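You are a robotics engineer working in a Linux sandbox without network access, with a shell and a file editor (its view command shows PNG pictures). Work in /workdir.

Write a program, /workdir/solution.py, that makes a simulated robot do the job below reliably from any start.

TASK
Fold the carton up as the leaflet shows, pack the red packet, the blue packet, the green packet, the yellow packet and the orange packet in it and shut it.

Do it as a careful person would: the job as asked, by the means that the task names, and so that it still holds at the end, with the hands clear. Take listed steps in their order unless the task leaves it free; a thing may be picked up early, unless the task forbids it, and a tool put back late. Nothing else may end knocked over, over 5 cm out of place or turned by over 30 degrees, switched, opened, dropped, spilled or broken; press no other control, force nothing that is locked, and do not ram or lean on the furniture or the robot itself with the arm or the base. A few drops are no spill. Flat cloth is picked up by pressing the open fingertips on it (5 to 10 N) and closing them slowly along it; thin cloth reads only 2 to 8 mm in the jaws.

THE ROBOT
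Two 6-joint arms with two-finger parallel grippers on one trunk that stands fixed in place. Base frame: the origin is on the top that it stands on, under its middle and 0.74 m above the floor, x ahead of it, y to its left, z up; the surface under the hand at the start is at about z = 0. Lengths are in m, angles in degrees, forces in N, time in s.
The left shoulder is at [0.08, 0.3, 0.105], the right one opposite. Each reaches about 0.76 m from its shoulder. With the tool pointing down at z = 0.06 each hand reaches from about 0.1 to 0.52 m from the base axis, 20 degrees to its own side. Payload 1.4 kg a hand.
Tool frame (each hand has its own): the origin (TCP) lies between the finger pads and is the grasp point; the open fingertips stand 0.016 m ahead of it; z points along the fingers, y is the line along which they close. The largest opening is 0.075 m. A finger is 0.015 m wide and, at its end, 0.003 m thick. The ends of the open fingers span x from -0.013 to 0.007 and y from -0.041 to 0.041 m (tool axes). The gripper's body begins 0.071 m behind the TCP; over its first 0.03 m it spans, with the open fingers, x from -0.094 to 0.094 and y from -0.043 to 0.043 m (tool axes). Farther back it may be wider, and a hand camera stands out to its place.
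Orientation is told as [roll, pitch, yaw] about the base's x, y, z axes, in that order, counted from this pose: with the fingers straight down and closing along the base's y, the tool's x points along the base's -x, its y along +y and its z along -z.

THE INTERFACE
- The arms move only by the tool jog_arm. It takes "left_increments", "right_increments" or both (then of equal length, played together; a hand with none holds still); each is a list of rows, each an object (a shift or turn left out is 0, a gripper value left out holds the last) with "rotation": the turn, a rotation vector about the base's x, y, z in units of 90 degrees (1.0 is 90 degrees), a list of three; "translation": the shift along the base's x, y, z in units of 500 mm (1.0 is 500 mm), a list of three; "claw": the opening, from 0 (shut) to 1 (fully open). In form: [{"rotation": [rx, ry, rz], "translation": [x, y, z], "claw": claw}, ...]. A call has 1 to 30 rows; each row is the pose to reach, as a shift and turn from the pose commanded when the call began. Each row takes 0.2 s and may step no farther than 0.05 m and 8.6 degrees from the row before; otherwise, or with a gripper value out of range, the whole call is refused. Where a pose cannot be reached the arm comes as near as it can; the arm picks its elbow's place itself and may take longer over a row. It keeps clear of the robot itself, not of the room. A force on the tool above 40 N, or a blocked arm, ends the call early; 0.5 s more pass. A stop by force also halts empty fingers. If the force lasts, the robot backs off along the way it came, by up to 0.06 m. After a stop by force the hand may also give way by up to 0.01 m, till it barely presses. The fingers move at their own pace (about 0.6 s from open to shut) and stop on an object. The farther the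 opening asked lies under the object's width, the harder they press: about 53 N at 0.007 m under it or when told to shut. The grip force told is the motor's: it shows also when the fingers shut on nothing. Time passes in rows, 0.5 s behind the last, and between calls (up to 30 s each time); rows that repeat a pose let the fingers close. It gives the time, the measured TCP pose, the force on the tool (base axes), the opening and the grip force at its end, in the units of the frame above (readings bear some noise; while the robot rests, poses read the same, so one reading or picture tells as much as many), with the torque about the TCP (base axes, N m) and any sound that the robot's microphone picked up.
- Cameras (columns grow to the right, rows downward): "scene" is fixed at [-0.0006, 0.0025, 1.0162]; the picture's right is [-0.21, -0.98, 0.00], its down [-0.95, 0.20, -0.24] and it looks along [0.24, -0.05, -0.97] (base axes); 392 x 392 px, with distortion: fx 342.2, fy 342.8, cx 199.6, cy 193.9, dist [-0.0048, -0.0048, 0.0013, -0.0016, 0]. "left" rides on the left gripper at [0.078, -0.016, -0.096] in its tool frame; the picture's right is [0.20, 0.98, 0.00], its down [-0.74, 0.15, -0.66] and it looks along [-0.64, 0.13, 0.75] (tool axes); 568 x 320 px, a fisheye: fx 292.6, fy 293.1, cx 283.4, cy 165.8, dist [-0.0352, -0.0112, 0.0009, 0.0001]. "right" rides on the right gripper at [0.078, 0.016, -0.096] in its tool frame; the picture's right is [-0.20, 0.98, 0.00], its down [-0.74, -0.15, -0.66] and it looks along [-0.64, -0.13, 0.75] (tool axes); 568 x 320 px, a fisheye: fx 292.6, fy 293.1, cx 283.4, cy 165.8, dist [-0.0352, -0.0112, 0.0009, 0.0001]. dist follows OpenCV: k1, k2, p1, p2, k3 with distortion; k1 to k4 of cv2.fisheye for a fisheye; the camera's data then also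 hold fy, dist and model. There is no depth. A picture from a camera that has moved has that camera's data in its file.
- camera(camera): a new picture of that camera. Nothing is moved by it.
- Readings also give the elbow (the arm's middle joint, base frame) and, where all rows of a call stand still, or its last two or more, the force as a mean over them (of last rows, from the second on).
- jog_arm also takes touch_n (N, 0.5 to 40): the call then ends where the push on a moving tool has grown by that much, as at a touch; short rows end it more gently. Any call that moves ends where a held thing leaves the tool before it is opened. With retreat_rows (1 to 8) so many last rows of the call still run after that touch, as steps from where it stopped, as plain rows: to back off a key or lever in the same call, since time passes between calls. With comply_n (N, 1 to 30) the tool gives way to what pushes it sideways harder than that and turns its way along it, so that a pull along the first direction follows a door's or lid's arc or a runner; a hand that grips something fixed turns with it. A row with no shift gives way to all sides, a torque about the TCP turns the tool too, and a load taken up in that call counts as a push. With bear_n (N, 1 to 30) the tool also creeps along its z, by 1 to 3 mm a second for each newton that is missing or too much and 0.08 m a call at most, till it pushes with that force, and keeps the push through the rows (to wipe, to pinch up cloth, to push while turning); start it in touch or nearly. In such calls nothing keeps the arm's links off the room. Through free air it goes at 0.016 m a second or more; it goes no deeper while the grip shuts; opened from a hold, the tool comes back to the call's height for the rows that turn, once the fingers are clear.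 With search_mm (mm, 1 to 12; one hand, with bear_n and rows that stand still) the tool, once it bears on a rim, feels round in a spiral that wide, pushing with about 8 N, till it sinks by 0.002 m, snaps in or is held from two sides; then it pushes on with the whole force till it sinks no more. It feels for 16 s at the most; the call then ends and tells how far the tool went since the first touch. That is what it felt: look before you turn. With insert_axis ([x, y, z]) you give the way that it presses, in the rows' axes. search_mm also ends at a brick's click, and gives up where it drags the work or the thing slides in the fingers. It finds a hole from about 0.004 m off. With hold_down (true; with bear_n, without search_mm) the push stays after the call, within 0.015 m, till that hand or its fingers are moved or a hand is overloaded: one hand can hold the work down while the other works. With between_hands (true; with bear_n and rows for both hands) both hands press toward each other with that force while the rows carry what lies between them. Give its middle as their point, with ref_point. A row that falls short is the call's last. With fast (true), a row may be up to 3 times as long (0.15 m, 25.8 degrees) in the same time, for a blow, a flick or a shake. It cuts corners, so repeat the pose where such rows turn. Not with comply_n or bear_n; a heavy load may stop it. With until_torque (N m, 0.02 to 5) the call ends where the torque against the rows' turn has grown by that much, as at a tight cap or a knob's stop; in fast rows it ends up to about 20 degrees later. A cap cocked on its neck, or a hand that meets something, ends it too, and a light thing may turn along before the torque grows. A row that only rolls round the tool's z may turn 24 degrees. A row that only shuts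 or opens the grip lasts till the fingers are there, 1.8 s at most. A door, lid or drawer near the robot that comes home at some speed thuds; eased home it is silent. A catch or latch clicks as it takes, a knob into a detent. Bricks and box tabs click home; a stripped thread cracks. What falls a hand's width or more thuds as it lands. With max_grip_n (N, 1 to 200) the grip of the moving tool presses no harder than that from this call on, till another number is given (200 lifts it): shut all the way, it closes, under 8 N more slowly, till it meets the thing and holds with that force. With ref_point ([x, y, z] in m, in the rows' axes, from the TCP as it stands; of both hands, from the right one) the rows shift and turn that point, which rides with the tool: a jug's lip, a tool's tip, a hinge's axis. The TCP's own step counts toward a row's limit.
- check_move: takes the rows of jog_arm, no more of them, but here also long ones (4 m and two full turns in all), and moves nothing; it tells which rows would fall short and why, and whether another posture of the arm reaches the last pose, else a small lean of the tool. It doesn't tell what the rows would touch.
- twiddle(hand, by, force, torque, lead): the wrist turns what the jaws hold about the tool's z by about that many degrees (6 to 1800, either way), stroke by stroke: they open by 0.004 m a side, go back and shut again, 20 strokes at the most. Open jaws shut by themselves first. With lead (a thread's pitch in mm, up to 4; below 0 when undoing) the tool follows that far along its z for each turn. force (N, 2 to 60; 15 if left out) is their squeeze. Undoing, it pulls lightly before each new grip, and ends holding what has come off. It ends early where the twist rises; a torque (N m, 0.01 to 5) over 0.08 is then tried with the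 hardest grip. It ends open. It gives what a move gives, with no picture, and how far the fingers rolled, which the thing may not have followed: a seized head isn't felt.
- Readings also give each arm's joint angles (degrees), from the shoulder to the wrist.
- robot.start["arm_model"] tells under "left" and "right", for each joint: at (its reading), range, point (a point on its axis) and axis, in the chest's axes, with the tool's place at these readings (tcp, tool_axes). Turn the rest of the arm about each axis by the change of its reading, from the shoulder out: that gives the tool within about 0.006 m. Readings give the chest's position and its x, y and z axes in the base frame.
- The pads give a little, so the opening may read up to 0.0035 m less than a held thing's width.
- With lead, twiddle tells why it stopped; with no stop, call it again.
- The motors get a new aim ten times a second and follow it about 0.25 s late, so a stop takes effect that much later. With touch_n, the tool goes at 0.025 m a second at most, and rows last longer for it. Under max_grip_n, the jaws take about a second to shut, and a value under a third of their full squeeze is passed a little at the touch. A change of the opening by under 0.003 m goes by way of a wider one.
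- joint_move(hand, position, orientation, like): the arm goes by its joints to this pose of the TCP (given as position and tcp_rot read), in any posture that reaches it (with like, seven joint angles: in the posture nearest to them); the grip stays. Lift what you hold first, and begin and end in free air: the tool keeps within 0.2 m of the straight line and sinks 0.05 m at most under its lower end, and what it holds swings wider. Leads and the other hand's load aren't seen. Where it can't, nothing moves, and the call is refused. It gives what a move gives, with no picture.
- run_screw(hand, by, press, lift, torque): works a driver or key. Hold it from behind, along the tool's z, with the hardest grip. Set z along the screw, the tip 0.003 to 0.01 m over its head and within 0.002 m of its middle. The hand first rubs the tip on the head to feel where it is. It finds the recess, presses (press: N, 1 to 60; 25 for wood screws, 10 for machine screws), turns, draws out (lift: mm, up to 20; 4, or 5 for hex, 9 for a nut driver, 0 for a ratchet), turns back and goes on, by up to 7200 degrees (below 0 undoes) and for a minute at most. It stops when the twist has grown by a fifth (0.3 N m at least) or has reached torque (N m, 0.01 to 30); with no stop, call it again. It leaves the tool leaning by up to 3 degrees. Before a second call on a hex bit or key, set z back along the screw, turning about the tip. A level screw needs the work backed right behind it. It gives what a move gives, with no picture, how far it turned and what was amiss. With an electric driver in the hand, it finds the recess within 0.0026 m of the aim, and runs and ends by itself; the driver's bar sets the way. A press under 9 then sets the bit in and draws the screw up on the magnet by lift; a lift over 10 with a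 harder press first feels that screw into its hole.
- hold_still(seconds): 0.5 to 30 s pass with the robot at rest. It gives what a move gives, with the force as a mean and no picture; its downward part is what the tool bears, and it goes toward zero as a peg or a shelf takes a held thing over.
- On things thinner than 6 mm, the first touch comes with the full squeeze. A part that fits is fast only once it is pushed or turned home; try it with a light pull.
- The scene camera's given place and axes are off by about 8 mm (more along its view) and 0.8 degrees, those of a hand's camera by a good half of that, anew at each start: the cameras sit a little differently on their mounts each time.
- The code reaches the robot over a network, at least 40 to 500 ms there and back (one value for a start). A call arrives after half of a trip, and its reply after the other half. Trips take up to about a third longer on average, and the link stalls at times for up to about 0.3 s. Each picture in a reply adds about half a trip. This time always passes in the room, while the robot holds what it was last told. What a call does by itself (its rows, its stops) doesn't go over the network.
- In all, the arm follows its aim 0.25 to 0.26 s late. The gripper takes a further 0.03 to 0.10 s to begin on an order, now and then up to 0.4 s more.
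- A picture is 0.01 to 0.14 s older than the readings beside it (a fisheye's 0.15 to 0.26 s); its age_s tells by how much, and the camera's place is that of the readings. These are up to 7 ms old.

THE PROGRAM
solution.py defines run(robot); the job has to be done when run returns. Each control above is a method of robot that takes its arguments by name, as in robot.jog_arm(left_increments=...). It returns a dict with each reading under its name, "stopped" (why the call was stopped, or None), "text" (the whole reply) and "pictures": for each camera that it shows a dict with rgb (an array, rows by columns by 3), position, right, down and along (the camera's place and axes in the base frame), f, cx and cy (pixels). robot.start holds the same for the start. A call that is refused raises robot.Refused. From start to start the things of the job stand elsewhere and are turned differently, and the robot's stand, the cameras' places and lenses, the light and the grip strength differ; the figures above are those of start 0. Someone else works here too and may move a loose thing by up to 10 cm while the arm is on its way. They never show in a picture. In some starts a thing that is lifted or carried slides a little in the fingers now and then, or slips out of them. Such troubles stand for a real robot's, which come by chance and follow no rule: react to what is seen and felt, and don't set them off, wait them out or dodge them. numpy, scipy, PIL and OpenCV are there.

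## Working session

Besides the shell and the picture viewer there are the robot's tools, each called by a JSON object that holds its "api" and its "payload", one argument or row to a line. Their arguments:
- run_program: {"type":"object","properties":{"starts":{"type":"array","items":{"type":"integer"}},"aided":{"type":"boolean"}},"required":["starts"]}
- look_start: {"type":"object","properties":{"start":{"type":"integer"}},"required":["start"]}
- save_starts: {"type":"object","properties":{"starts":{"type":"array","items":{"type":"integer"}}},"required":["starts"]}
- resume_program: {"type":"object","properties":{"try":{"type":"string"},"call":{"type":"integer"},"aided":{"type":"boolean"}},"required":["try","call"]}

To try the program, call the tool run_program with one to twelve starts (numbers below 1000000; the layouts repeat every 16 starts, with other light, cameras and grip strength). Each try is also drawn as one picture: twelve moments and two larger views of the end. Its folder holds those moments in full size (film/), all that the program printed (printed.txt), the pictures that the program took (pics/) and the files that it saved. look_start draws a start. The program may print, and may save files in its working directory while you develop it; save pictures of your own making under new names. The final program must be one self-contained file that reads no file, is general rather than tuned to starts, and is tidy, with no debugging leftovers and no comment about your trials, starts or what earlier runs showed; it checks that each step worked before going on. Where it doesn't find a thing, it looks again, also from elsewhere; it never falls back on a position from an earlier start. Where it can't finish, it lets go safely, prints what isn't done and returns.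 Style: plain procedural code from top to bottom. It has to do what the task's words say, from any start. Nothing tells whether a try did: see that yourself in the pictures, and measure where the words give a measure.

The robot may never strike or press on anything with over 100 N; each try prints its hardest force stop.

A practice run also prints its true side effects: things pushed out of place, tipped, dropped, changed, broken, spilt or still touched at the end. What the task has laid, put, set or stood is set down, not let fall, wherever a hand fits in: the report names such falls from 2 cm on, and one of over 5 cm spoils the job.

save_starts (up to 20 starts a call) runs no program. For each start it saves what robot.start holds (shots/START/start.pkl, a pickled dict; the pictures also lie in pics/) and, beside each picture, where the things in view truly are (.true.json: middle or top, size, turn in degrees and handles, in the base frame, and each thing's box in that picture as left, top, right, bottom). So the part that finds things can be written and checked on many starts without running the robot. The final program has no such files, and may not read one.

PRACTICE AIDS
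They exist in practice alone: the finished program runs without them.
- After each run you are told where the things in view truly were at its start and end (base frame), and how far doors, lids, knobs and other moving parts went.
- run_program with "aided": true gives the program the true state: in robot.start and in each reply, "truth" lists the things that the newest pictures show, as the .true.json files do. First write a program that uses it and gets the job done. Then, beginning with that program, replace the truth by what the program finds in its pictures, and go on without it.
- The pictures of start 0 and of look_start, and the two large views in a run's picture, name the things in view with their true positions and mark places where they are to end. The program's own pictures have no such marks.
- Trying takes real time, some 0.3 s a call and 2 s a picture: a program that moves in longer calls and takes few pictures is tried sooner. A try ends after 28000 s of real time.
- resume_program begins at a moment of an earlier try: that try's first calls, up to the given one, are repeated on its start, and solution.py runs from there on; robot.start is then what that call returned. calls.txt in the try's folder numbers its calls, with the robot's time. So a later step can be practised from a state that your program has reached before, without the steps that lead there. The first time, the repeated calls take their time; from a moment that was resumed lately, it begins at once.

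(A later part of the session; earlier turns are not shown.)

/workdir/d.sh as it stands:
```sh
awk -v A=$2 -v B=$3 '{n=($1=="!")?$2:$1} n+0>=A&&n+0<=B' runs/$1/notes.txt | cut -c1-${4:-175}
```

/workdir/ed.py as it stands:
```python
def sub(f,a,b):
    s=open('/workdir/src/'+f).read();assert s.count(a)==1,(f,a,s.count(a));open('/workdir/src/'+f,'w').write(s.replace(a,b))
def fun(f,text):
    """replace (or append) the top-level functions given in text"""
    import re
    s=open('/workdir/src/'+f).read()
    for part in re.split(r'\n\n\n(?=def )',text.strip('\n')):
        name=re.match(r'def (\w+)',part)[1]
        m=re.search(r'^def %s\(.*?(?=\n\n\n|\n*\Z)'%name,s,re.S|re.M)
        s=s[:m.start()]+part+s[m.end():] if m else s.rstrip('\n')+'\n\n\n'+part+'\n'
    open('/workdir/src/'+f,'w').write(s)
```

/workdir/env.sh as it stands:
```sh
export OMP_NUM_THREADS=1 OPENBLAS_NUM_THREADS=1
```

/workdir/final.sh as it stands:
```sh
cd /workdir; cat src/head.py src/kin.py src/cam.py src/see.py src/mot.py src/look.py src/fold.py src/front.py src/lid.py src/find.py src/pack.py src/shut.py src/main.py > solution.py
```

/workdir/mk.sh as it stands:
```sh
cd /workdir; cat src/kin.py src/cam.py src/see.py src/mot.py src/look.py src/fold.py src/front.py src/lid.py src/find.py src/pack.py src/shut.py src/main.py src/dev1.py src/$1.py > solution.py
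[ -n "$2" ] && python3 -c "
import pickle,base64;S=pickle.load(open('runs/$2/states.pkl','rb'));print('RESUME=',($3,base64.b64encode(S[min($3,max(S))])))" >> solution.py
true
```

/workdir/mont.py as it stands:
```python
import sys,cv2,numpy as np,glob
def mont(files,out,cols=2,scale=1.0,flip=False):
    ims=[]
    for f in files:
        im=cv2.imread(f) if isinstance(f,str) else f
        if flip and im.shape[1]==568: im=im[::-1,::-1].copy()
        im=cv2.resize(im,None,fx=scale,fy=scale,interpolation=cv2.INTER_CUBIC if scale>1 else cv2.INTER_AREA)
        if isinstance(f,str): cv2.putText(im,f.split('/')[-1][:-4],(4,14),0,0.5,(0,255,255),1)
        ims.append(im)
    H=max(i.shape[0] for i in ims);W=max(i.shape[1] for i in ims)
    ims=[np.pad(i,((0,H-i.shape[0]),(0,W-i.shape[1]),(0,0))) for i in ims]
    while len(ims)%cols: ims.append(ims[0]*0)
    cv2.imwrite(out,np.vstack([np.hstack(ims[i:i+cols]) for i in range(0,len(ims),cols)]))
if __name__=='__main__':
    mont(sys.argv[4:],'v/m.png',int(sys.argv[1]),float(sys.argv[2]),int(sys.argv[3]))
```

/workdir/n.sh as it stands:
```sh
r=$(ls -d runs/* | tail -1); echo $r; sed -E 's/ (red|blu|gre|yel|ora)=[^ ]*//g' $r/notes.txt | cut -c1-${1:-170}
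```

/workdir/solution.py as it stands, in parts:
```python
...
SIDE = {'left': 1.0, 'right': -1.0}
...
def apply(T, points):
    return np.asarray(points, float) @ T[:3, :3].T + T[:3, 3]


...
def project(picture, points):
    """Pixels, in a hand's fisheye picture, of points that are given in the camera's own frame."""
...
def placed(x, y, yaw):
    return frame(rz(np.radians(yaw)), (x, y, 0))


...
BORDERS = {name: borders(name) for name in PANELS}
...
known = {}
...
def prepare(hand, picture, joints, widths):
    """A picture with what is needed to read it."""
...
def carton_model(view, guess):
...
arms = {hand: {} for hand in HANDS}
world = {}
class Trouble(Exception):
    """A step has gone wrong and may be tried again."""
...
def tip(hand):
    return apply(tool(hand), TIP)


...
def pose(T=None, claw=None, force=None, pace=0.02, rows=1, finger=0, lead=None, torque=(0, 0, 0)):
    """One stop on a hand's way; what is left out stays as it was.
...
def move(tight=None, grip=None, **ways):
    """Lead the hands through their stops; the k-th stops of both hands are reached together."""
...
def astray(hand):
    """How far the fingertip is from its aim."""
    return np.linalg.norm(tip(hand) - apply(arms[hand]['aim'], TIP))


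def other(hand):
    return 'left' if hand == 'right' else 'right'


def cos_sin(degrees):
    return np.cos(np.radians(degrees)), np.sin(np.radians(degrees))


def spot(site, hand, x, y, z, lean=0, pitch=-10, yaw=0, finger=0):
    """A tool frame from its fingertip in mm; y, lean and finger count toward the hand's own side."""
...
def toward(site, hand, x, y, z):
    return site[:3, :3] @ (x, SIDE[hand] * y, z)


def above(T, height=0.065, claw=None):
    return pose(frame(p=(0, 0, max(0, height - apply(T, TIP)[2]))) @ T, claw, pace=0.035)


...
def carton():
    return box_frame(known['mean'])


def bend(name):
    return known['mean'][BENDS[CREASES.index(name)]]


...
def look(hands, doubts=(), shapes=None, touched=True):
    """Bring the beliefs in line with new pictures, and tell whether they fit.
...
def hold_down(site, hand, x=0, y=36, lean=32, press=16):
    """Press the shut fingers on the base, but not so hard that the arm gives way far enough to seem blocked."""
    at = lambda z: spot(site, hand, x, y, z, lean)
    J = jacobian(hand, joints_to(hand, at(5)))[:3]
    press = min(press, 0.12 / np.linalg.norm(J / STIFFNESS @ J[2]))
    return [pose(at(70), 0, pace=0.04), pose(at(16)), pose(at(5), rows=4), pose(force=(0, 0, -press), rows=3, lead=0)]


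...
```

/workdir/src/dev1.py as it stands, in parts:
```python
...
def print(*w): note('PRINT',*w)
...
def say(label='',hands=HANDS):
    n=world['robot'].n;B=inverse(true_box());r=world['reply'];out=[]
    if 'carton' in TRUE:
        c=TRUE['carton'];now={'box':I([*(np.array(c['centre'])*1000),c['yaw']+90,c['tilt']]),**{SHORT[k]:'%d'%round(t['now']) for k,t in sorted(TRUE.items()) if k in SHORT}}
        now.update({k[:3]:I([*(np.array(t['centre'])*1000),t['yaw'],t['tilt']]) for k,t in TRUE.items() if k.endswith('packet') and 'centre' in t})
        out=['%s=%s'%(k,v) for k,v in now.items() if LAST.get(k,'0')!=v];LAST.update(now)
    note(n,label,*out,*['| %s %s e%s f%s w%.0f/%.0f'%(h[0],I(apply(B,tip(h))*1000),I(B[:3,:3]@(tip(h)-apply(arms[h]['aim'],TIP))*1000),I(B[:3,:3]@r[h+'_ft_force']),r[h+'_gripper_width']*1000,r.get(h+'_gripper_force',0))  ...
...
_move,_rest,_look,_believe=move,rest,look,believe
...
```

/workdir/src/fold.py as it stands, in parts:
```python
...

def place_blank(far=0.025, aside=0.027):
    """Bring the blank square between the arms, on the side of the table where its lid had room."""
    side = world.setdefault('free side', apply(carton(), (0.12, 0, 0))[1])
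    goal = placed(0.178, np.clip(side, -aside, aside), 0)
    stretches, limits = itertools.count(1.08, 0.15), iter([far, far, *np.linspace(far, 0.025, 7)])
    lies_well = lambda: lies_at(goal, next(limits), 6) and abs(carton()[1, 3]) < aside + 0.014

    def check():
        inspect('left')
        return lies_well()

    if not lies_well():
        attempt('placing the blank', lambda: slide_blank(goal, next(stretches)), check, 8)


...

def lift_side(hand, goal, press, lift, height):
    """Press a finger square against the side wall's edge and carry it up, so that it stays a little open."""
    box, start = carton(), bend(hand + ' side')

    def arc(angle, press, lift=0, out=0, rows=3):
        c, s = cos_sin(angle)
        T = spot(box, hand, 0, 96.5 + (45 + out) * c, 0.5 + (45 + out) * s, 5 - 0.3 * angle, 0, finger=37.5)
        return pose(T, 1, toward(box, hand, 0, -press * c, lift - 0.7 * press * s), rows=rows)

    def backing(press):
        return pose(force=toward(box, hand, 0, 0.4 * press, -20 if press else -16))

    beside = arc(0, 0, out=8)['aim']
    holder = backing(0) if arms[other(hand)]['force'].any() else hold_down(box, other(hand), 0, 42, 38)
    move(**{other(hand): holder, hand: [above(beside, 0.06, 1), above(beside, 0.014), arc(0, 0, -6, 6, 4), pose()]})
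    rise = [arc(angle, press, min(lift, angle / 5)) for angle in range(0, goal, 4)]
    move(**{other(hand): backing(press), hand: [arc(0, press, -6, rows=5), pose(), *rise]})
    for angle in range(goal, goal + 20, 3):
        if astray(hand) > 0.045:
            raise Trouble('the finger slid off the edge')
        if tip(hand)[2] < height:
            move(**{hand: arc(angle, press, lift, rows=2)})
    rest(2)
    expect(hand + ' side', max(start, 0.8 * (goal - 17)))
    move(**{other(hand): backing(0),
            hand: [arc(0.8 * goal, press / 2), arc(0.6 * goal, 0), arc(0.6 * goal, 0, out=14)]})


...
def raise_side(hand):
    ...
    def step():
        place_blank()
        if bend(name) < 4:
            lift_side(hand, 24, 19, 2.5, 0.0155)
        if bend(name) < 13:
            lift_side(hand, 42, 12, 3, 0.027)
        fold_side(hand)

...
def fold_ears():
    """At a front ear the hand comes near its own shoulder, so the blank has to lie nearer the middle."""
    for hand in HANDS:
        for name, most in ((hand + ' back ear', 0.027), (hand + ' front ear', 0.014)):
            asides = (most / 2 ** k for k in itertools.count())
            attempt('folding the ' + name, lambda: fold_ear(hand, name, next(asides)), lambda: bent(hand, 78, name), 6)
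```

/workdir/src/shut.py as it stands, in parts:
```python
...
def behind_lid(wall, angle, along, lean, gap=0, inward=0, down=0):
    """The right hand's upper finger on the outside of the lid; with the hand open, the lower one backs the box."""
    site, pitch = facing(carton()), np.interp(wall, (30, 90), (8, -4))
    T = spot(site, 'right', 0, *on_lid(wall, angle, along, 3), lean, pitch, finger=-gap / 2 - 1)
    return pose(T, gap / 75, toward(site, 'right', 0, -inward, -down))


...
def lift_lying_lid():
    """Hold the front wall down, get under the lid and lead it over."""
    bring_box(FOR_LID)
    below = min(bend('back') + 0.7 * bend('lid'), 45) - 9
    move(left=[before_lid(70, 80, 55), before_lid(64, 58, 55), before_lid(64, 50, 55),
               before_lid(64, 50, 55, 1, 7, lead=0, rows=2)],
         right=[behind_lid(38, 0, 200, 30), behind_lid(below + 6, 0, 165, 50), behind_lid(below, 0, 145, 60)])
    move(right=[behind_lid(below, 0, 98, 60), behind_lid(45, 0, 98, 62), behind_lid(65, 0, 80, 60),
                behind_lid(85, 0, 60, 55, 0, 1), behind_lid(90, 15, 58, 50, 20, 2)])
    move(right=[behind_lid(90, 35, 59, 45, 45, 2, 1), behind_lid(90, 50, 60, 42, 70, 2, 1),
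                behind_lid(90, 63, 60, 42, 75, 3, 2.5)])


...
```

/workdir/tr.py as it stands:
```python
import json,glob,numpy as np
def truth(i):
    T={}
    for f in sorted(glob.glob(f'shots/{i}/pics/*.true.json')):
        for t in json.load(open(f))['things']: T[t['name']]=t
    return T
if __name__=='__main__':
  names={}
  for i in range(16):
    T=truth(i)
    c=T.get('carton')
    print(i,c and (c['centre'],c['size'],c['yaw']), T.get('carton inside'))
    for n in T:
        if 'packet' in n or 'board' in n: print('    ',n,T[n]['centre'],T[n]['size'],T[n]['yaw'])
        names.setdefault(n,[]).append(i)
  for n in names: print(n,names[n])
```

```bash
cd /workdir && . ./env.sh && cat > t82.py <<'E'
import glob,re,sys
rows=[]
for f in sorted(sum((glob.glob(f'runs/{p}*/notes.txt') for p in sys.argv[1:]),[])):
    st={'LS':0,'RS':0};y=0;cur=None
    for l in open(f):
        for k in st:
            m=re.search(r' %s=(-?\d+)(?![\d(])'%k,l)
            if m and 'LOOK' not in l: st[k]=int(m[1])
        m=re.search(r'box=-?\d+,(-?\d+)',l)
        if m: y=int(m[1])
        w=l.split()
        if len(w)>1 and w[1]=='lift_side':
            for m in re.finditer(r'\| ([lr]) (-?\d+),(-?\d+),(-?\d+) e(-?\d+),(-?\d+),(-?\d+) f(-?\d+),(-?\d+),(-?\d+) w7',l):
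                h=m[1];a=st[h.upper()+'S']
                if cur is None: cur=[y*(1 if h=='l' else -1),f.split('/')[1],h,''];rows.append(cur)
                cur[3]+=' %d@%s(%s)'%(a,m[4],m[10])
        elif len(w)>1 and w[1]=='rest' and cur: cur[3]+=' R'
        elif len(w)>1 and (w[1] in('fold_side','LOOK')): cur=None
        elif w and w[0]=='PRINT' and cur: cur[3]+=' SLID';cur=None
for r in sorted(rows):
    a,*b=r[3].split(' R');print(r[0],r[1].replace('start',''),r[2],a,'|',b[0].split()[0] if b and b[0] else '', 'SLID2' if b and 'SLID' in r[3] else '')
E
python3 t82.py 079 081 083 086 088
```

```text
-40 088_2007 l  0@4(13) 8@10(-2) 12@12(-1) 14@12(-2) 15@12(-2) 0@41(0) SLID |  
-38 081_405 l  0@4(12) 10@11(-2) 11@11(-2) 13@12(-2) 15@13(-2) 16@13(-2) 19@14(-2) 23@16(0) | 10@15(-1) 
-36 079_306 l  0@4(12) 10@11(-3) 12@12(-2) 12@11(-2) 12@10(-2) 15@12(-2) 18@13(-1) 19@13(-2) 20@13(0) | 9@16(-1) 
-36 088_2007 l  0@4(12) 10@11(-1) 12@12(-2) 12@11(-2) 14@12(-2) 0@44(1) SLID |  
-35 086_2009 r  0@4(14) 10@11(-2) 11@10(-2) 14@12(-2) 14@11(-2) 15@11(-2) 18@12(-2) 22@15(-2) 25@16(0) | 11@15(0) 
-34 083_503 l  0@4(13) 8@9(-2) 11@11(-2) 13@11(-2) 15@12(-2) 16@12(-3) 19@14(-1) 21@14(0) 23@15(0) | 10@16(0) 
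-34 083_507 l  0@4(14) 9@11(-2) 11@11(-1) 13@12(-2) 14@12(-2) 16@13(-2) 19@14(-2) 20@15(-1) 23@15(0) | 10@16(0) 
-32 081_415 l  0@4(14) 10@11(-3) 12@12(-2) 13@12(-2) 15@12(-2) 16@12(-2) 19@13(0) 22@15(-1) 24@15(0) | 10@16(0) 
-31 081_409 r  0@5(14) 10@11(-2) 12@11(-2) 14@12(-2) 15@12(-2) 16@13(-1) 19@14(-1) 22@15(-2) 25@16(1) | 11@17(0) 
-30 079_308 l  0@3(10) 12@11(-2) 14@11(-2) 15@11(-2) 19@13(0) 20@14(0) 23@15(0) 6@20(-2) | 6@18(0) 
-30 079_310 l  0@4(13) 9@10(-2) 11@11(-2) 14@12(-2) 14@12(-2) 15@11(-3) 18@13(-1) 21@14(-1) 23@14(0) | 9@17(0) 
-30 079_319 l  0@5(14) 9@11(-2) 10@11(-2) 13@12(-2) 14@12(-2) 15@12(-1) 18@14(-2) 20@14(-1) 22@15(-1) | 9@16(-1) 
-30 081_413 l  0@4(13) 9@10(-3) 12@11(-2) 14@12(-1) 14@11(-2) 17@13(-2) 19@14(0) 21@15(1) 23@15(0) | 10@15(1) 
-30 088_2009 r  0@4(13) 10@10(-2) 12@12(-2) 13@11(-2) 15@12(-2) 16@12(-2) 20@14(0) 22@14(0) 23@15(-1) | 10@16(0) 
-29 079_315 l  0@4(13) 12@12(-2) 14@13(-2) 14@12(-2) 16@13(-1) 18@13(-2) 20@15(0) 23@16(0) | 10@15(0) 
-29 081_411 l  0@4(13) 9@11(-2) 12@12(-1) 12@12(-3) 14@12(-2) 17@14(-1) 18@14(-1) 21@15(-1) 24@16(-1) | 10@15(0) 
-28 079_305 l  0@4(13) 10@9(-2) 12@10(-2) 14@11(-3) 16@12(-2) 18@12(-1) 24@16(0) | 11@16(0) 
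-28 081_401 l  0@3(12) 11@10(-3) 12@10(-2) 14@11(-1) 16@11(-2) 18@12(-2) 22@14(0) 25@16(0) | 11@16(0) 
-28 083_505 r  0@4(13) 10@11(-1) 13@12(-2) 13@11(-2) 17@14(-1) 19@15(0) 22@15(-1) 24@16(1) | 10@17(-1) 
-26 081_402 l  0@3(12) 11@11(-2) 13@12(-2) 14@11(-2) 16@12(-3) 18@13(-2) 21@15(0) 23@15(0) 26@16(1) | 11@15(0) 
-26 081_407 l  0@4(13) 10@11(-2) 12@11(-2) 13@12(-2) 16@13(-2) 19@14(0) 21@15(0) 23@16(0) | 10@16(0) 
-26 088_2007 l  1@4(14) 12@12(-2) 14@12(-2) 15@12(-3) 18@13(-1) 18@13(-2) 20@13(-1) 26@17(1) | 11@16(0) 
-25 079_318 r  0@4(14) 10@11(-2) 12@12(-2) 14@13(-2) 16@13(-2) 19@14(-1) 20@15(0) 23@16(0) | 10@15(0) 
-23 079_211 r  0@4(12) 10@10(-2) 13@11(-2) 15@12(-2) 18@13(-2) 20@14(-1) 20@14(-1) 23@15(0) 27@17(0) | 12@15(0) 
-23 079_314 r  0@4(13) 10@10(-3) 11@10(-2) 14@12(-2) 15@11(-2) 19@13(-1) 20@13(-1) 24@16(0) | 10@15(0) 
-21 079_307 r  0@4(10) 11@10(-2) 12@11(-3) 15@12(-2) 17@13(-1) 20@14(0) 23@15(0) 26@17(1) | 12@17(1) 
-21 081_403 r  0@3(12) 12@11(-2) 14@11(-1) 16@13(-1) 18@13(-2) 20@14(0) 21@14(0) 24@15(1) 28@17(1) | 12@16(0) 
-21 088_2019 r  0@3(12) 10@10(-3) 12@10(-3) 15@12(-2) 19@14(-1) 20@14(0) 22@15(0) 27@18(0) | 12@16(1) 
-19 079_304 l  0@4(14) 11@11(-2) 14@12(-2) 14@12(-3) 15@12(-1) 18@13(0) 22@15(-1) 25@16(0) | 11@17(0) 
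-18 081_400 l  0@4(12) 11@11(-1) 14@12(-2) 16@13(-3) 17@13(-1) 20@15(-2) 22@15(-1) 26@17(0) | 11@17(-1) 
-15 081_408 l  0@4(12) 11@11(-1) 14@12(-1) 14@12(-2) 16@13(-2) 19@14(-1) 22@15(-1) 24@16(0) | 10@17(1) 
-10 088_604 l  0@3(12) 13@11(-3) 16@12(-2) 18@13(-1) 20@14(-2) 22@15(0) 26@17(1) | 12@16(0) 
-7 081_412 l  0@2(10) 15@11(-1) 18@13(-1) 21@14(-1) 23@15(0) 24@15(0) 28@17(2) | 12@16(0) 
-3 079_316 l  0@3(11) 14@11(-3) 18@13(-1) 20@14(0) 23@16(0) | 8@16(1) 
4 079_316 r  0@4(12) 12@12(-1) 15@13(-2) 16@14(-2) 19@15(0) 23@17(0) | 10@14(0) 
8 081_412 r  0@4(13) 12@12(-3) 15@14(-2) 17@14(-2) 20@15(0) 22@17(0) | 9@15(0) 
11 088_604 r  0@4(12) 13@12(-2) 16@14(-2) 17@14(-2) 20@15(1) 24@17(0) | 10@16(-1) 
17 081_408 r  0@4(12) 11@12(-2) 14@13(-2) 15@13(-2) 17@14(-2) 20@15(-1) 22@16(-1) | 9@17(1) 
19 081_400 r  0@4(13) 10@10(-2) 13@11(-2) 15@12(-2) 18@14(-2) 20@15(-1) 23@16(0) | 10@16(0) 
20 079_304 r  0@4(14) 12@11(-3) 13@11(-2) 15@13(-1) 18@13(-2) 21@15(-1) 25@17(1) | 11@16(-1) 
24 079_307 l  0@3(11) 12@11(-3) 15@12(-2) 18@14(-1) 21@16(0) | 8@16(0) 
24 081_403 l  0@3(11) 14@12(-1) 16@13(-1) 19@15(-2) 21@15(0) 24@16(0) | 10@16(1) 
24 088_2019 l  0@3(12) 15@13(-3) 19@15(-1) 20@15(0) 23@16(0) | 9@15(1) 
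25 079_211 l  0@3(11) 14@12(-1) 15@12(-1) 20@15(0) 24@17(1) | 10@16(-1) 
25 079_318 l  0@3(12) 10@11(-2) 13@12(-3) 14@12(-2) 18@14(-3) 20@15(-1) 24@16(2) | 10@16(1) 
26 079_314 l  0@4(13) 12@12(-2) 14@13(-1) 16@13(-2) 19@15(-3) 23@17(0) | 9@16(0) 
28 079_305 r  0@4(12) 10@11(-2) 14@12(-2) 15@13(-3) 17@14(-2) 19@14(-1) 22@16(-1) | 9@17(0) 
28 081_401 r  0@5(15) 9@12(-2) 12@13(-2) 14@13(-2) 15@14(-2) 20@16(-1) | 8@16(0) 
28 081_402 r  0@3(11) 12@11(-2) 14@12(-2) 19@15(-1) 20@15(-1) 23@16(-1) | 9@16(1) 
28 081_407 r  0@4(13) 12@12(-2) 15@12(-2) 18@14(-3) 22@16(0) | 9@16(0) 
29 088_2007 r  0@4(11) 12@11(-2) 15@12(-2) 18@14(-2) 21@15(-1) 23@16(1) | 10@16(0) 
30 079_315 r  0@3(11) 12@10(-2) 16@12(-2) 19@14(-1) 21@15(-1) 23@15(-1) 26@17(1) | 11@16(0) 
31 079_319 r  0@3(11) 13@13(-2) 16@14(-2) 18@15(-2) 21@16(0) | 9@16(0) 
31 083_505 l  0@2(12) 16@13(-2) 20@14(-1) 20@14(-1) 24@16(0) | 10@16(0) 
32 079_308 r  0@3(10) 13@12(-3) 16@13(-1) 20@15(-1) 20@15(-1) 24@17(0) | 8@18(0) 
32 079_310 r  0@3(12) 12@12(-3) 15@13(-2) 17@14(-1) 21@16(-1) | 8@16(0) 
32 081_411 r  0@4(12) 13@12(-3) 15@12(-2) 18@13(-2) 20@14(-1) 22@15(0) 28@19(1) | 13@17(0) 
32 081_413 r  0@4(11) 11@11(-1) 14@12(-2) 16@14(-2) 19@15(-2) 22@16(0) | 9@15(0) 
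32 088_2009 l  0@3(11) 13@11(-2) 17@13(-2) 20@14(-1) 22@15(0) 26@17(0) | 12@16(1) 
33 081_409 l  0@3(13) 13@11(-3) 15@12(-2) 19@14(-1) 20@14(-1) 24@16(1) | 10@16(0) 
34 081_415 r  0@3(10) 13@12(-1) 17@14(-1) 20@15(-1) 22@17(1) | 9@15(0) 
35 083_503 r  0@4(1) SLID |  
35 083_503 r  0@4(11) 12@10(-2) 17@13(-1) 20@15(0) 22@16(0) | 9@16(1) 
35 083_507 r  0@3(11) 13@11(-2) 16@12(-2) 19@14(-1) 3@37(-1) SLID |  
35 083_507 r  3@3(11) 19@13(0) 22@14(0) 25@16(0) | 11@16(0) 
36 083_503 r  0@5(2) SLID |  
36 083_507 r  0@3(10) 12@11(-2) 15@12(-3) 0@41(1) SLID |  
36 086_2009 l  0@3(10) 13@12(-2) 16@13(-1) 19@14(-1) 23@16(0) | 10@16(1) 
37 079_306 r  0@3(12) 12@12(-2) 14@12(-2) 15@13(-3) 19@14(-2) 23@16(0) | 9@17(1) 
39 081_405 r  0@3(12) 11@11(-2) 15@13(-2) 16@13(-3) 18@14(-1) 21@15(-1) 24@17(-1) | 10@16(0) 
```

```bash
cd /workdir && . ./env.sh && sh d.sh 088_start2007 42 46 && cat > t83.py <<'E'
import numpy as np,cv2
import solution as S
from tr import truth
def poly(t):
    return S.apply(S.placed(*t['centre'][:2],t['yaw']),np.array([(-1,-1,0),(1,-1,0),(1,1,0),(-1,1,0)])*np.array(t['size'])/2)[:,:2]*1000
def dist(P,Q):
    f=lambda A,B:min(-cv2.pointPolygonTest(np.float32(A),tuple(map(float,b)),True) for b in B)
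    return min(f(P,Q),f(Q,P))
for L in range(16):
    T=truth(L);c=T['carton'];side=S.apply(S.placed(*c['centre'][:2],c['yaw']+90),(0.12,0,0))[1];out=[]
    for aside in (.027,.02,.014,0):
        B=S.placed(.18,np.clip(side,-aside,aside),0)
        out.append([round(min(dist(S.apply(B,S.BORDERS[n][0]/1000)[:,:2]*1000,poly(T[h+' order board'])) for n in S.PANELS)) if h+' order board' in T else None for h in S.HANDS])
    print(L,round(side*1000),out)
E
python3 t83.py
cat > src/e36.py <<'E'
def lift2(hand, goal, press, lift, height, follow=0.3, rows=3, step=3):
    box, start = carton(), bend(hand + ' side')
    def arc(angle, press, lift=0, out=0, rows=3):
        c, s = cos_sin(angle)
        T = spot(box, hand, 0, 96.5 + (45 + out) * c, 0.5 + (45 + out) * s, 5 - follow * angle, 0, finger=37.5)
        return pose(T, 1, toward(box, hand, 0, -press * c, lift - 0.7 * press * s), rows=rows)
    def backing(press):
        return pose(force=toward(box, hand, 0, 0.4 * press, -20 if press else -16))
    beside = arc(0, 0, out=8)['aim']
    holder = backing(0) if arms[other(hand)]['force'].any() else hold_down(box, other(hand), 0, 42, 38)
    move(**{other(hand): holder, hand: [above(beside, 0.06, 1), above(beside, 0.014), arc(0, 0, -6, 6, 4), pose()]})
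    rise = [arc(angle, press, min(lift, angle / 5),rows=rows) for angle in range(0, goal, 4)]
    move(**{other(hand): backing(press), hand: [arc(0, press, -6, rows=5), pose(), *rise]})
    for angle in range(goal, 45, step):
        if astray(hand) > 0.045:
            raise Trouble('the finger slid off the edge')
        if tip(hand)[2] < height:
            move(**{hand: arc(angle, press, lift, rows=2)})
    for k in range(8):
        _rest(1);say('r',[hand])
        if astray(hand) > 0.045: break
def main():
    lift2('left',36,19,2.5,0.0155,rows=2)
E
sh mk.sh e36 088_start2007 44
```

```text
42 LOOK r 0.75 176,-36,5 err -5,0,0 0s
44 LOOK r 0.78 175,-36,5 err -6,0,0 0s
45 lift_side | l -10,117,4 e-4,6,0 f1,1,12 w75/0 | r -12,-42,3 e-6,-1,-2 f1,3,14 w0/44
46 lift_side box=181,-39,2,5,0 LS=10 | l -7,95,11 e-1,-10,-4 f-3,21,-1 w75/0 | r -11,-41,2 e-6,-3,-3 f2,-7,20 w0/44
0 -103 [[46, 122], [39, 129], [33, 135], [20, 149]]
1 -77 [[34, 80], [27, 87], [21, 93], [7, 107]]
2 -28 [[20, 68], [15, 75], [11, 81], [3, 95]]
3 49 [[59, 78], [66, 71], [72, 65], [85, 51]]
4 -55 [[33, 44], [26, 51], [20, 57], [6, 71]]
5 -131 [[33, 91], [27, 98], [21, 104], [8, 118]]
6 -67 [[39, 62], [32, 69], [26, 75], [12, 88]]
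7 -21 [[28, 156], [27, 157], [21, 163], [7, 177]]
8 -18 [[119, 10], [119, 10], [115, 13], [102, 26]]
9 36 [[None, 5], [None, -1], [None, -7], [None, -15]]
10 44 [[60, 38], [67, 31], [73, 25], [87, 11]]
11 -42 [[12, 94], [6, 101], [1, 107], [-11, 121]]
12 -12 [[132, 24], [132, 24], [132, 24], [121, 35]]
13 -148 [[8, 127], [1, 134], [-4, 140], [-17, 154]]
14 53 [[43, 94], [50, 87], [56, 81], [70, 67]]
15 -119 [[33, 140], [26, 147], [20, 153], [6, 167]]
```

{"api": "resume_program", "payload": {
  "try": "088_start2007",
  "call": 44,
  "aided": true
}}

```text
start 2007: the program ran to its end; ended at 132 s after 8 calls; force stops 0; side effects: spares box is still touched; picture: runs/089_start2007/film.png
truly, at the start (base frame, m): carton middle [0.213, -0.088, 0.002], turned -56.0 degrees; red packet middle [0.311, 0.195, 0.019], turned -168.0 degrees; carton inside top [0.214, -0.087, 0.003], turned -56.0 degrees; blue packet middle [0.358, 0.261, 0.018], turned -168.0 degrees; green packet middle [0.288, 0.303, 0.019], turned -168.0 degrees; yellow packet middle [0.37, -0.449, 0.018], turned -115.0 degrees; orange packet middle [0.281, -0.452, 0.018], turned -115.0 degrees; left order board middle [0.329, 0.255, 0.005], turned 102.0 degrees; right order board middle [0.326, -0.451, 0.005], turned 155.0 degrees; carton left lid wing middle [0.299, 0.1, 0.002], turned to 0.0 degrees (shut 90.0, open 0.0); carton lid flap middle [0.423, 0.053, 0.002], turned to 0.0 degrees (shut 90.0, open 0.0); carton right front ear middle [0.203, -0.238, 0.002], turned to -0.0 degrees (shut 90.0, open 0.0); orange t-shirt middle [0.411, 0.579, 0.035], its own corners (two of the hem, then the upper outer ends) [[0.383, 0.545, 0.006], [0.394, 0.603, 0.005], [0.379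, 0.665, 0.005], [0.448, 0.531, 0.005]], the middle of its top edge [0.427, 0.635, 0.026], 20% lying open; blue washing tub middle [0.4, 0.58, 0.035], turned -90.0 degrees; carton lid middle [0.357, 0.008, 0.002], turned to -0.0 degrees (shut 90.0, open 0.0); carton left back ear middle [0.22, 0.06, 0.002], turned to 0.0 degrees (shut 90.0, open 0.0)
truly, at the end (base frame, m): carton middle [0.181, -0.039, 0.002], turned -85.0 degrees; red packet middle [0.311, 0.195, 0.019], turned -168.0 degrees; carton inside top [0.183, -0.039, 0.003], turned -85.0 degrees; blue packet middle [0.358, 0.261, 0.018], turned -168.0 degrees; green packet middle [0.288, 0.303, 0.019], turned -168.0 degrees; yellow packet middle [0.37, -0.449, 0.018], turned -115.0 degrees; orange packet middle [0.281, -0.452, 0.018], turned -115.0 degrees; carton right side middle [0.191, -0.158, 0.002], turned to 0.1 degrees (shut 90.0, open 0.0); carton back wall middle [0.27, -0.032, 0.002], turned to 0.1 degrees (shut 90.0, open 0.0); carton front wall middle [0.092, -0.047, 0.002], turned to 0.0 degrees (shut 90.0, open 0.0); carton right front ear middle [0.1, -0.165, 0.002], turned to 0.0 degrees (shut 90.0, open 0.0); carton right back ear middle [0.279, -0.15, 0.002], turned to 0.1 degrees (shut 90.0, open 0.0); carton wall top middle [0.066, -0.049, 0.002], turned to 0.0 degrees (shut 90.0, open 0.0); carton left side middle [0.171, 0.079, 0.002], turned to 2.4 degrees (shut 90.0, open 0.0); carton left back ear middle [0.26, 0.087, 0.003], turned to 0.2 degrees (shut 90.0, open 0.0); carton inner wall middle [0.041, -0.051, 0.002], turned to -0.0 degrees (shut 90.0, open 0.0)
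truly, parts that move: carton left lid wing turns from 90 (shut) to 0 (open) degrees: 0 at the start, 0 to 0.5 on the way, 0.5 at the end; carton lid flap turns from 90 (shut) to 0 (open) degrees: 0 at the start, 0 to 0.6 on the way, 0.6 at the end; carton right front ear turns from 90 (shut) to 0 (open) degrees: -0 at the start, -0 to -0 on the way, 0 at the end; carton lid turns from 90 (shut) to 0 (open) degrees: -0 at the start, -0 to 0.1 on the way, 0 at the end; carton left back ear turns from 90 (shut) to 0 (open) degrees: 0 at the start, 0 to 0.2 on the way, 0.2 at the end; carton left side turns from 90 (shut) to 0 (open) degrees: 0 at the start, 0 to 18.2 on the way, 2.4 at the end; carton right side turns from 90 (shut) to 0 (open) degrees: 0 at the start, 0 to 0.1 on the way, 0.1 at the end; carton back wall turns from 90 (shut) to 0 (open) degrees: -0 at the start, -0.1 to 0.1 on the way, 0.1 at the end
```

```bash
cd /workdir && sh n.sh | grep -v '  cmd'
```

```text
runs/089_start2007
48 lift2 box=181,-36,2,5,0 | l -10,116,4 e-4,5,0 f1,1,12 w75/0 | r -12,-43,3 e-6,-1,-2 f1,3,15 w0/45
49 lift2 box=181,-39,2,5,0 LS=16 | l -6,94,13 e-1,-7,-9 f-2,20,-2 w75/1 | r -12,-41,2 e-6,-3,-3 f1,-8,20 w0/44
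50 lift2 LS=18 | l -7,94,13 e-1,-6,-10 f-2,19,-2 w75/0
51 lift2 LS=2 | l 20,-2,40 e25,-100,16 f-1,3,0 w75/0
TROUBLE the finger slid off the edge
```

```bash
cd /workdir && . ./env.sh && sed -i "s/lift2('left',36,19,2.5,0.0155,rows=2)/lift2('left',48,19,2.5,0.0155,rows=1)/" src/e36.py && sh mk.sh e36 088_start2007 44
```

```text
(no output)
```

{"api": "resume_program", "payload": {
  "try": "088_start2007",
  "call": 44,
  "aided": true
}}

```text
start 2007: the program ran to its end; ended at 141 s after 14 calls; force stops 0; side effects: spares box is still touched; spares box left side is still touched; picture: runs/090_start2007/film.png
truly, at the start (base frame, m): carton middle [0.213, -0.088, 0.002], turned -56.0 degrees; red packet middle [0.311, 0.195, 0.019], turned -168.0 degrees; carton inside top [0.214, -0.087, 0.003], turned -56.0 degrees; blue packet middle [0.358, 0.261, 0.018], turned -168.0 degrees; green packet middle [0.288, 0.303, 0.019], turned -168.0 degrees; yellow packet middle [0.37, -0.449, 0.018], turned -115.0 degrees; orange packet middle [0.281, -0.452, 0.018], turned -115.0 degrees; left order board middle [0.329, 0.255, 0.005], turned 102.0 degrees; right order board middle [0.326, -0.451, 0.005], turned 155.0 degrees; carton left lid wing middle [0.299, 0.1, 0.002], turned to 0.0 degrees (shut 90.0, open 0.0); carton lid flap middle [0.423, 0.053, 0.002], turned to 0.0 degrees (shut 90.0, open 0.0); carton right front ear middle [0.203, -0.238, 0.002], turned to -0.0 degrees (shut 90.0, open 0.0); orange t-shirt middle [0.411, 0.579, 0.035], its own corners (two of the hem, then the upper outer ends) [[0.383, 0.545, 0.006], [0.394, 0.603, 0.005], [0.379, 0.665, 0.005], [0.448, 0.531, 0.005]], the middle of its top edge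 [0.427, 0.635, 0.026], 20% lying open; blue washing tub middle [0.4, 0.58, 0.035], turned -90.0 degrees; carton lid middle [0.357, 0.008, 0.002], turned to -0.0 degrees (shut 90.0, open 0.0); carton left back ear middle [0.22, 0.06, 0.002], turned to 0.0 degrees (shut 90.0, open 0.0)
truly, at the end (base frame, m): carton middle [0.181, -0.039, 0.002], turned -85.0 degrees; red packet middle [0.311, 0.195, 0.019], turned -168.0 degrees; carton inside top [0.183, -0.039, 0.003], turned -85.0 degrees; blue packet middle [0.358, 0.261, 0.018], turned -168.0 degrees; green packet middle [0.288, 0.303, 0.019], turned -168.0 degrees; yellow packet middle [0.37, -0.449, 0.018], turned -115.0 degrees; orange packet middle [0.281, -0.452, 0.018], turned -115.0 degrees; carton left side middle [0.172, 0.077, 0.013], turned to 29.3 degrees (shut 90.0, open 0.0); carton right side middle [0.191, -0.158, 0.002], turned to 0.1 degrees (shut 90.0, open 0.0); carton left front ear middle [0.08, 0.069, 0.013], turned to 0.1 degrees (shut 90.0, open 0.0); carton left back ear middle [0.26, 0.084, 0.013], turned to 0.2 degrees (shut 90.0, open 0.0); carton front wall middle [0.092, -0.046, 0.002], turned to 0.0 degrees (shut 90.0, open 0.0); carton back wall middle [0.27, -0.032, 0.002], turned to 0.1 degrees (shut 90.0, open 0.0); carton right front ear middle [0.1, -0.165, 0.002], turned to 0.0 degrees (shut 90.0, open 0.0); carton right back ear middle [0.279, -0.15, 0.002], turned to 0.1 degrees (shut 90.0, open 0.0); carton wall top middle [0.066, -0.049, 0.002], turned to 0.0 degrees (shut 90.0, open 0.0)
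truly, parts that move: carton left lid wing turns from 90 (shut) to 0 (open) degrees: 0 at the start, 0 to 0 on the way, 0 at the end; carton lid flap turns from 90 (shut) to 0 (open) degrees: 0 at the start, 0 to 0 on the way, 0 at the end; carton right front ear turns from 90 (shut) to 0 (open) degrees: -0 at the start, -0 to -0 on the way, 0 at the end; carton lid turns from 90 (shut) to 0 (open) degrees: -0 at the start, -0 to -0 on the way, -0 at the end; carton left back ear turns from 90 (shut) to 0 (open) degrees: 0 at the start, 0 to 0.2 on the way, 0.2 at the end; carton right side turns from 90 (shut) to 0 (open) degrees: 0.1 at the start, 0.1 to 0.1 on the way, 0.1 at the end; carton right back ear turns from 90 (shut) to 0 (open) degrees: 0.1 at the start, 0.1 to 0.1 on the way, 0.1 at the end; carton back wall turns from 90 (shut) to 0 (open) degrees: -0 at the start, -0 to 0.1 on the way, 0.1 at the end
```

```bash
cd /workdir && sh n.sh | grep -v '  cmd'; tail -12 $(ls -d runs/* | tail -1)/calls.txt | tr '\n' ';'
```

```text
runs/090_start2007
48 lift2 box=181,-36,2,5,0 | l -9,116,4 e-4,5,0 f1,1,12 w75/0 | r -13,-42,3 e-7,-1,-2 f2,1,14 w0/44
49 lift2 box=181,-39,2,5,0 LS=27 | l -7,92,17 e-1,-4,-9 f-2,18,0 w75/0 | r -12,-41,2 e-6,-3,-3 f2,-6,18 w0/45
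50 r LS=28 | l -7,92,18 e-1,-4,-9 f-2,18,0 w75/1
51 r | l -7,92,18 e-1,-4,-9 f-2,18,1 w75/0
52 r | l -7,92,18 e-1,-4,-9 f-3,17,2 w75/0
53 r | l -6,92,18 e-1,-4,-8 f-2,17,1 w75/0
54 r | l -6,91,18 e-1,-4,-8 f-2,17,2 w75/1
55 r LS=29 | l -6,91,18 e-1,-4,-8 f-2,17,1 w75/0
56 r | l -6,91,19 e-1,-4,-8 f-2,17,1 w75/1
57 r | l -6,91,19 e-1,-4,-8 f-1,17,2 w75/0
47 117.3 s joint_move;48 122.8 s jog_arm;49 127.3 s jog_arm;50 128.8 s hold_still;51 130.4 s hold_still;52 132.0 s hold_still;53 133.6 s hold_still;54 135.1 s hold_still;55 136.7 s hold_still;56 138.3 s hold_still;57 139.9 s hold_still;58 140.9 s hold_still;
```

```bash
cd /workdir && . ./env.sh && python3 - <<'E'
from ed import *
sub('fold.py','def lift_side(hand, goal, press, lift, height):','def lift_side(hand, goal, lag, press, lift, height, rows):')
sub('fold.py','rise = [arc(angle, press, min(lift, angle / 5)) for angle in range(0, goal, 4)]','rise = [arc(angle, press, min(lift, angle / 5), rows=rows) for angle in range(0, goal + lag, 4)]')
sub('fold.py','for angle in range(goal, goal + 20, 3):','for angle in range(goal + lag, 62, 3):')
sub('fold.py','''        place_blank()
        if bend(name) < 4:
            lift_side(hand, 24, 19, 2.5, 0.0155)
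        if bend(name) < 13:
            lift_side(hand, 42, 12, 3, 0.027)''','''        place_blank()
        if bend(name) < 4:
            lift_side(hand, goal=28, lag=18, press=19, lift=2.5, height=0.0155, rows=1)
        if bend(name) < 13:
            lift_side(hand, goal=42, lag=0, press=12, lift=3, height=0.027, rows=3)''')
sub('fold.py','def place_blank(far=0.025, aside=0.027):','def place_blank(far=0.02, aside=0.02):')
sub('fold.py',"((hand + ' back ear', 0.027), (hand + ' front ear', 0.014))","((hand + ' back ear', 0.022), (hand + ' front ear', 0.014))")
sub('shut.py','behind_lid(90, 15, 58, 50, 20, 2)','behind_lid(90, 15, 58, 50, 30, 2)')
sub('shut.py','behind_lid(90, 35, 59, 45, 45, 2, 1), behind_lid(90, 50, 60, 42, 70, 2, 1)','behind_lid(90, 35, 59, 42, 64, 2, 1), behind_lid(90, 50, 59, 39, 75, 1.5, 1)')
E
sh final.sh; cat >> t83.py <<'E'
print('finger')
for L in range(16):
    T=truth(L);c=T['carton'];side=S.apply(S.placed(*c['centre'][:2],c['yaw']+90),(0.12,0,0))[1];out=[]
    for aside in (.027,.014):
        B=S.placed(.185,np.clip(side,-aside,aside),0)
        out.append([round(dist(S.apply(B,np.array([(-10,150,0),(25,150,0),(25,168,0),(-10,168,0)])*(1,S.SIDE[h],1)/1000)[:,:2]*1000,poly(T[h+' order board']))) if h+' order board' in T else None for h in S.HANDS])
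    print(L,out,end='; ')
E
python3 t83.py | tail -1; cat > t84.py <<'E'
import pickle,sys,numpy as np,cv2
import solution as S
from mont import mont
def load(run,n):
    L=[l for l in pickle.load(open(f'runs/{run}/log.pkl','rb')) if n-1<=l[4]<=n]
    k,w,c=pickle.loads(L[0][5]);S.known.update(k);S.world.update(w)
    return {l[0]:S.prepare(l[0],l[1],*({h:l[2][h][key] for h in S.HANDS} for key in ('read','width'))) for l in L},L[-1][3]
def draw(v):
    im=cv2.resize(v['rgb'][...,::-1],None,fx=2,fy=2);n,f=S.carton_model(v,S.known['mean'])
    for a,b in S.project(v,f(S.known['mean']))*2+.5: cv2.circle(im,tuple(np.int32((a+b)/2)),1,(0,255,0),-1)
    return im[::-1,::-1].copy()
if __name__=='__main__':
    V,T=load('088_start2019',135);S.take_view=V.get
    print(S.known['mean'][S.BENDS].round());S.look(list(V),['front','top']);print(S.known['mean'][S.BENDS].round());out=[draw(v) for v in V.values()]
    V,T=load('088_start2019',135);S.look(list(V));print(S.known['mean'][S.BENDS].round());out+=[draw(v) for v in V.values()]
    mont(out,'v/m.png',2,0.7)
E
python3 t84.py
```

```text
0 [[49, 98], [37, 111]]; 1 [[8, 56], [-5, 68]]; 2 [[68, 73], [60, 85]]; 3 [[75, 58], [86, 47]]; 4 [[66, 45], [63, 53]]; 5 [[76, 87], [64, 98]]; 6 [[62, 62], [51, 75]]; 7 [[29, 153], [27, 158]]; 8 [[127, 63], [124, 65]]; 9 [[None, 57], [None, 47]]; 10 [[57, 49], [65, 48]]; 11 [[81, 105], [74, 117]]; 12 [[132, 31], [132, 31]]; 13 [[52, 101], [46, 114]]; 14 [[34, 72], [42, 60]]; 15 [[68, 120], [56, 132]]; [ 3. 26. 35.  2.  1.  2.  0. 84. 81. 87. 88. 86. 88. -0. -0.]
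[ 3. -9. 29. -4.  2.  3.  0. 84. 81. 87. 88. 87. 88. -0. -0.]
[ 3. 22. 33. -0.  2.  3.  0. 84. 81. 87. 88. 87. 88. -0. -0.]
```

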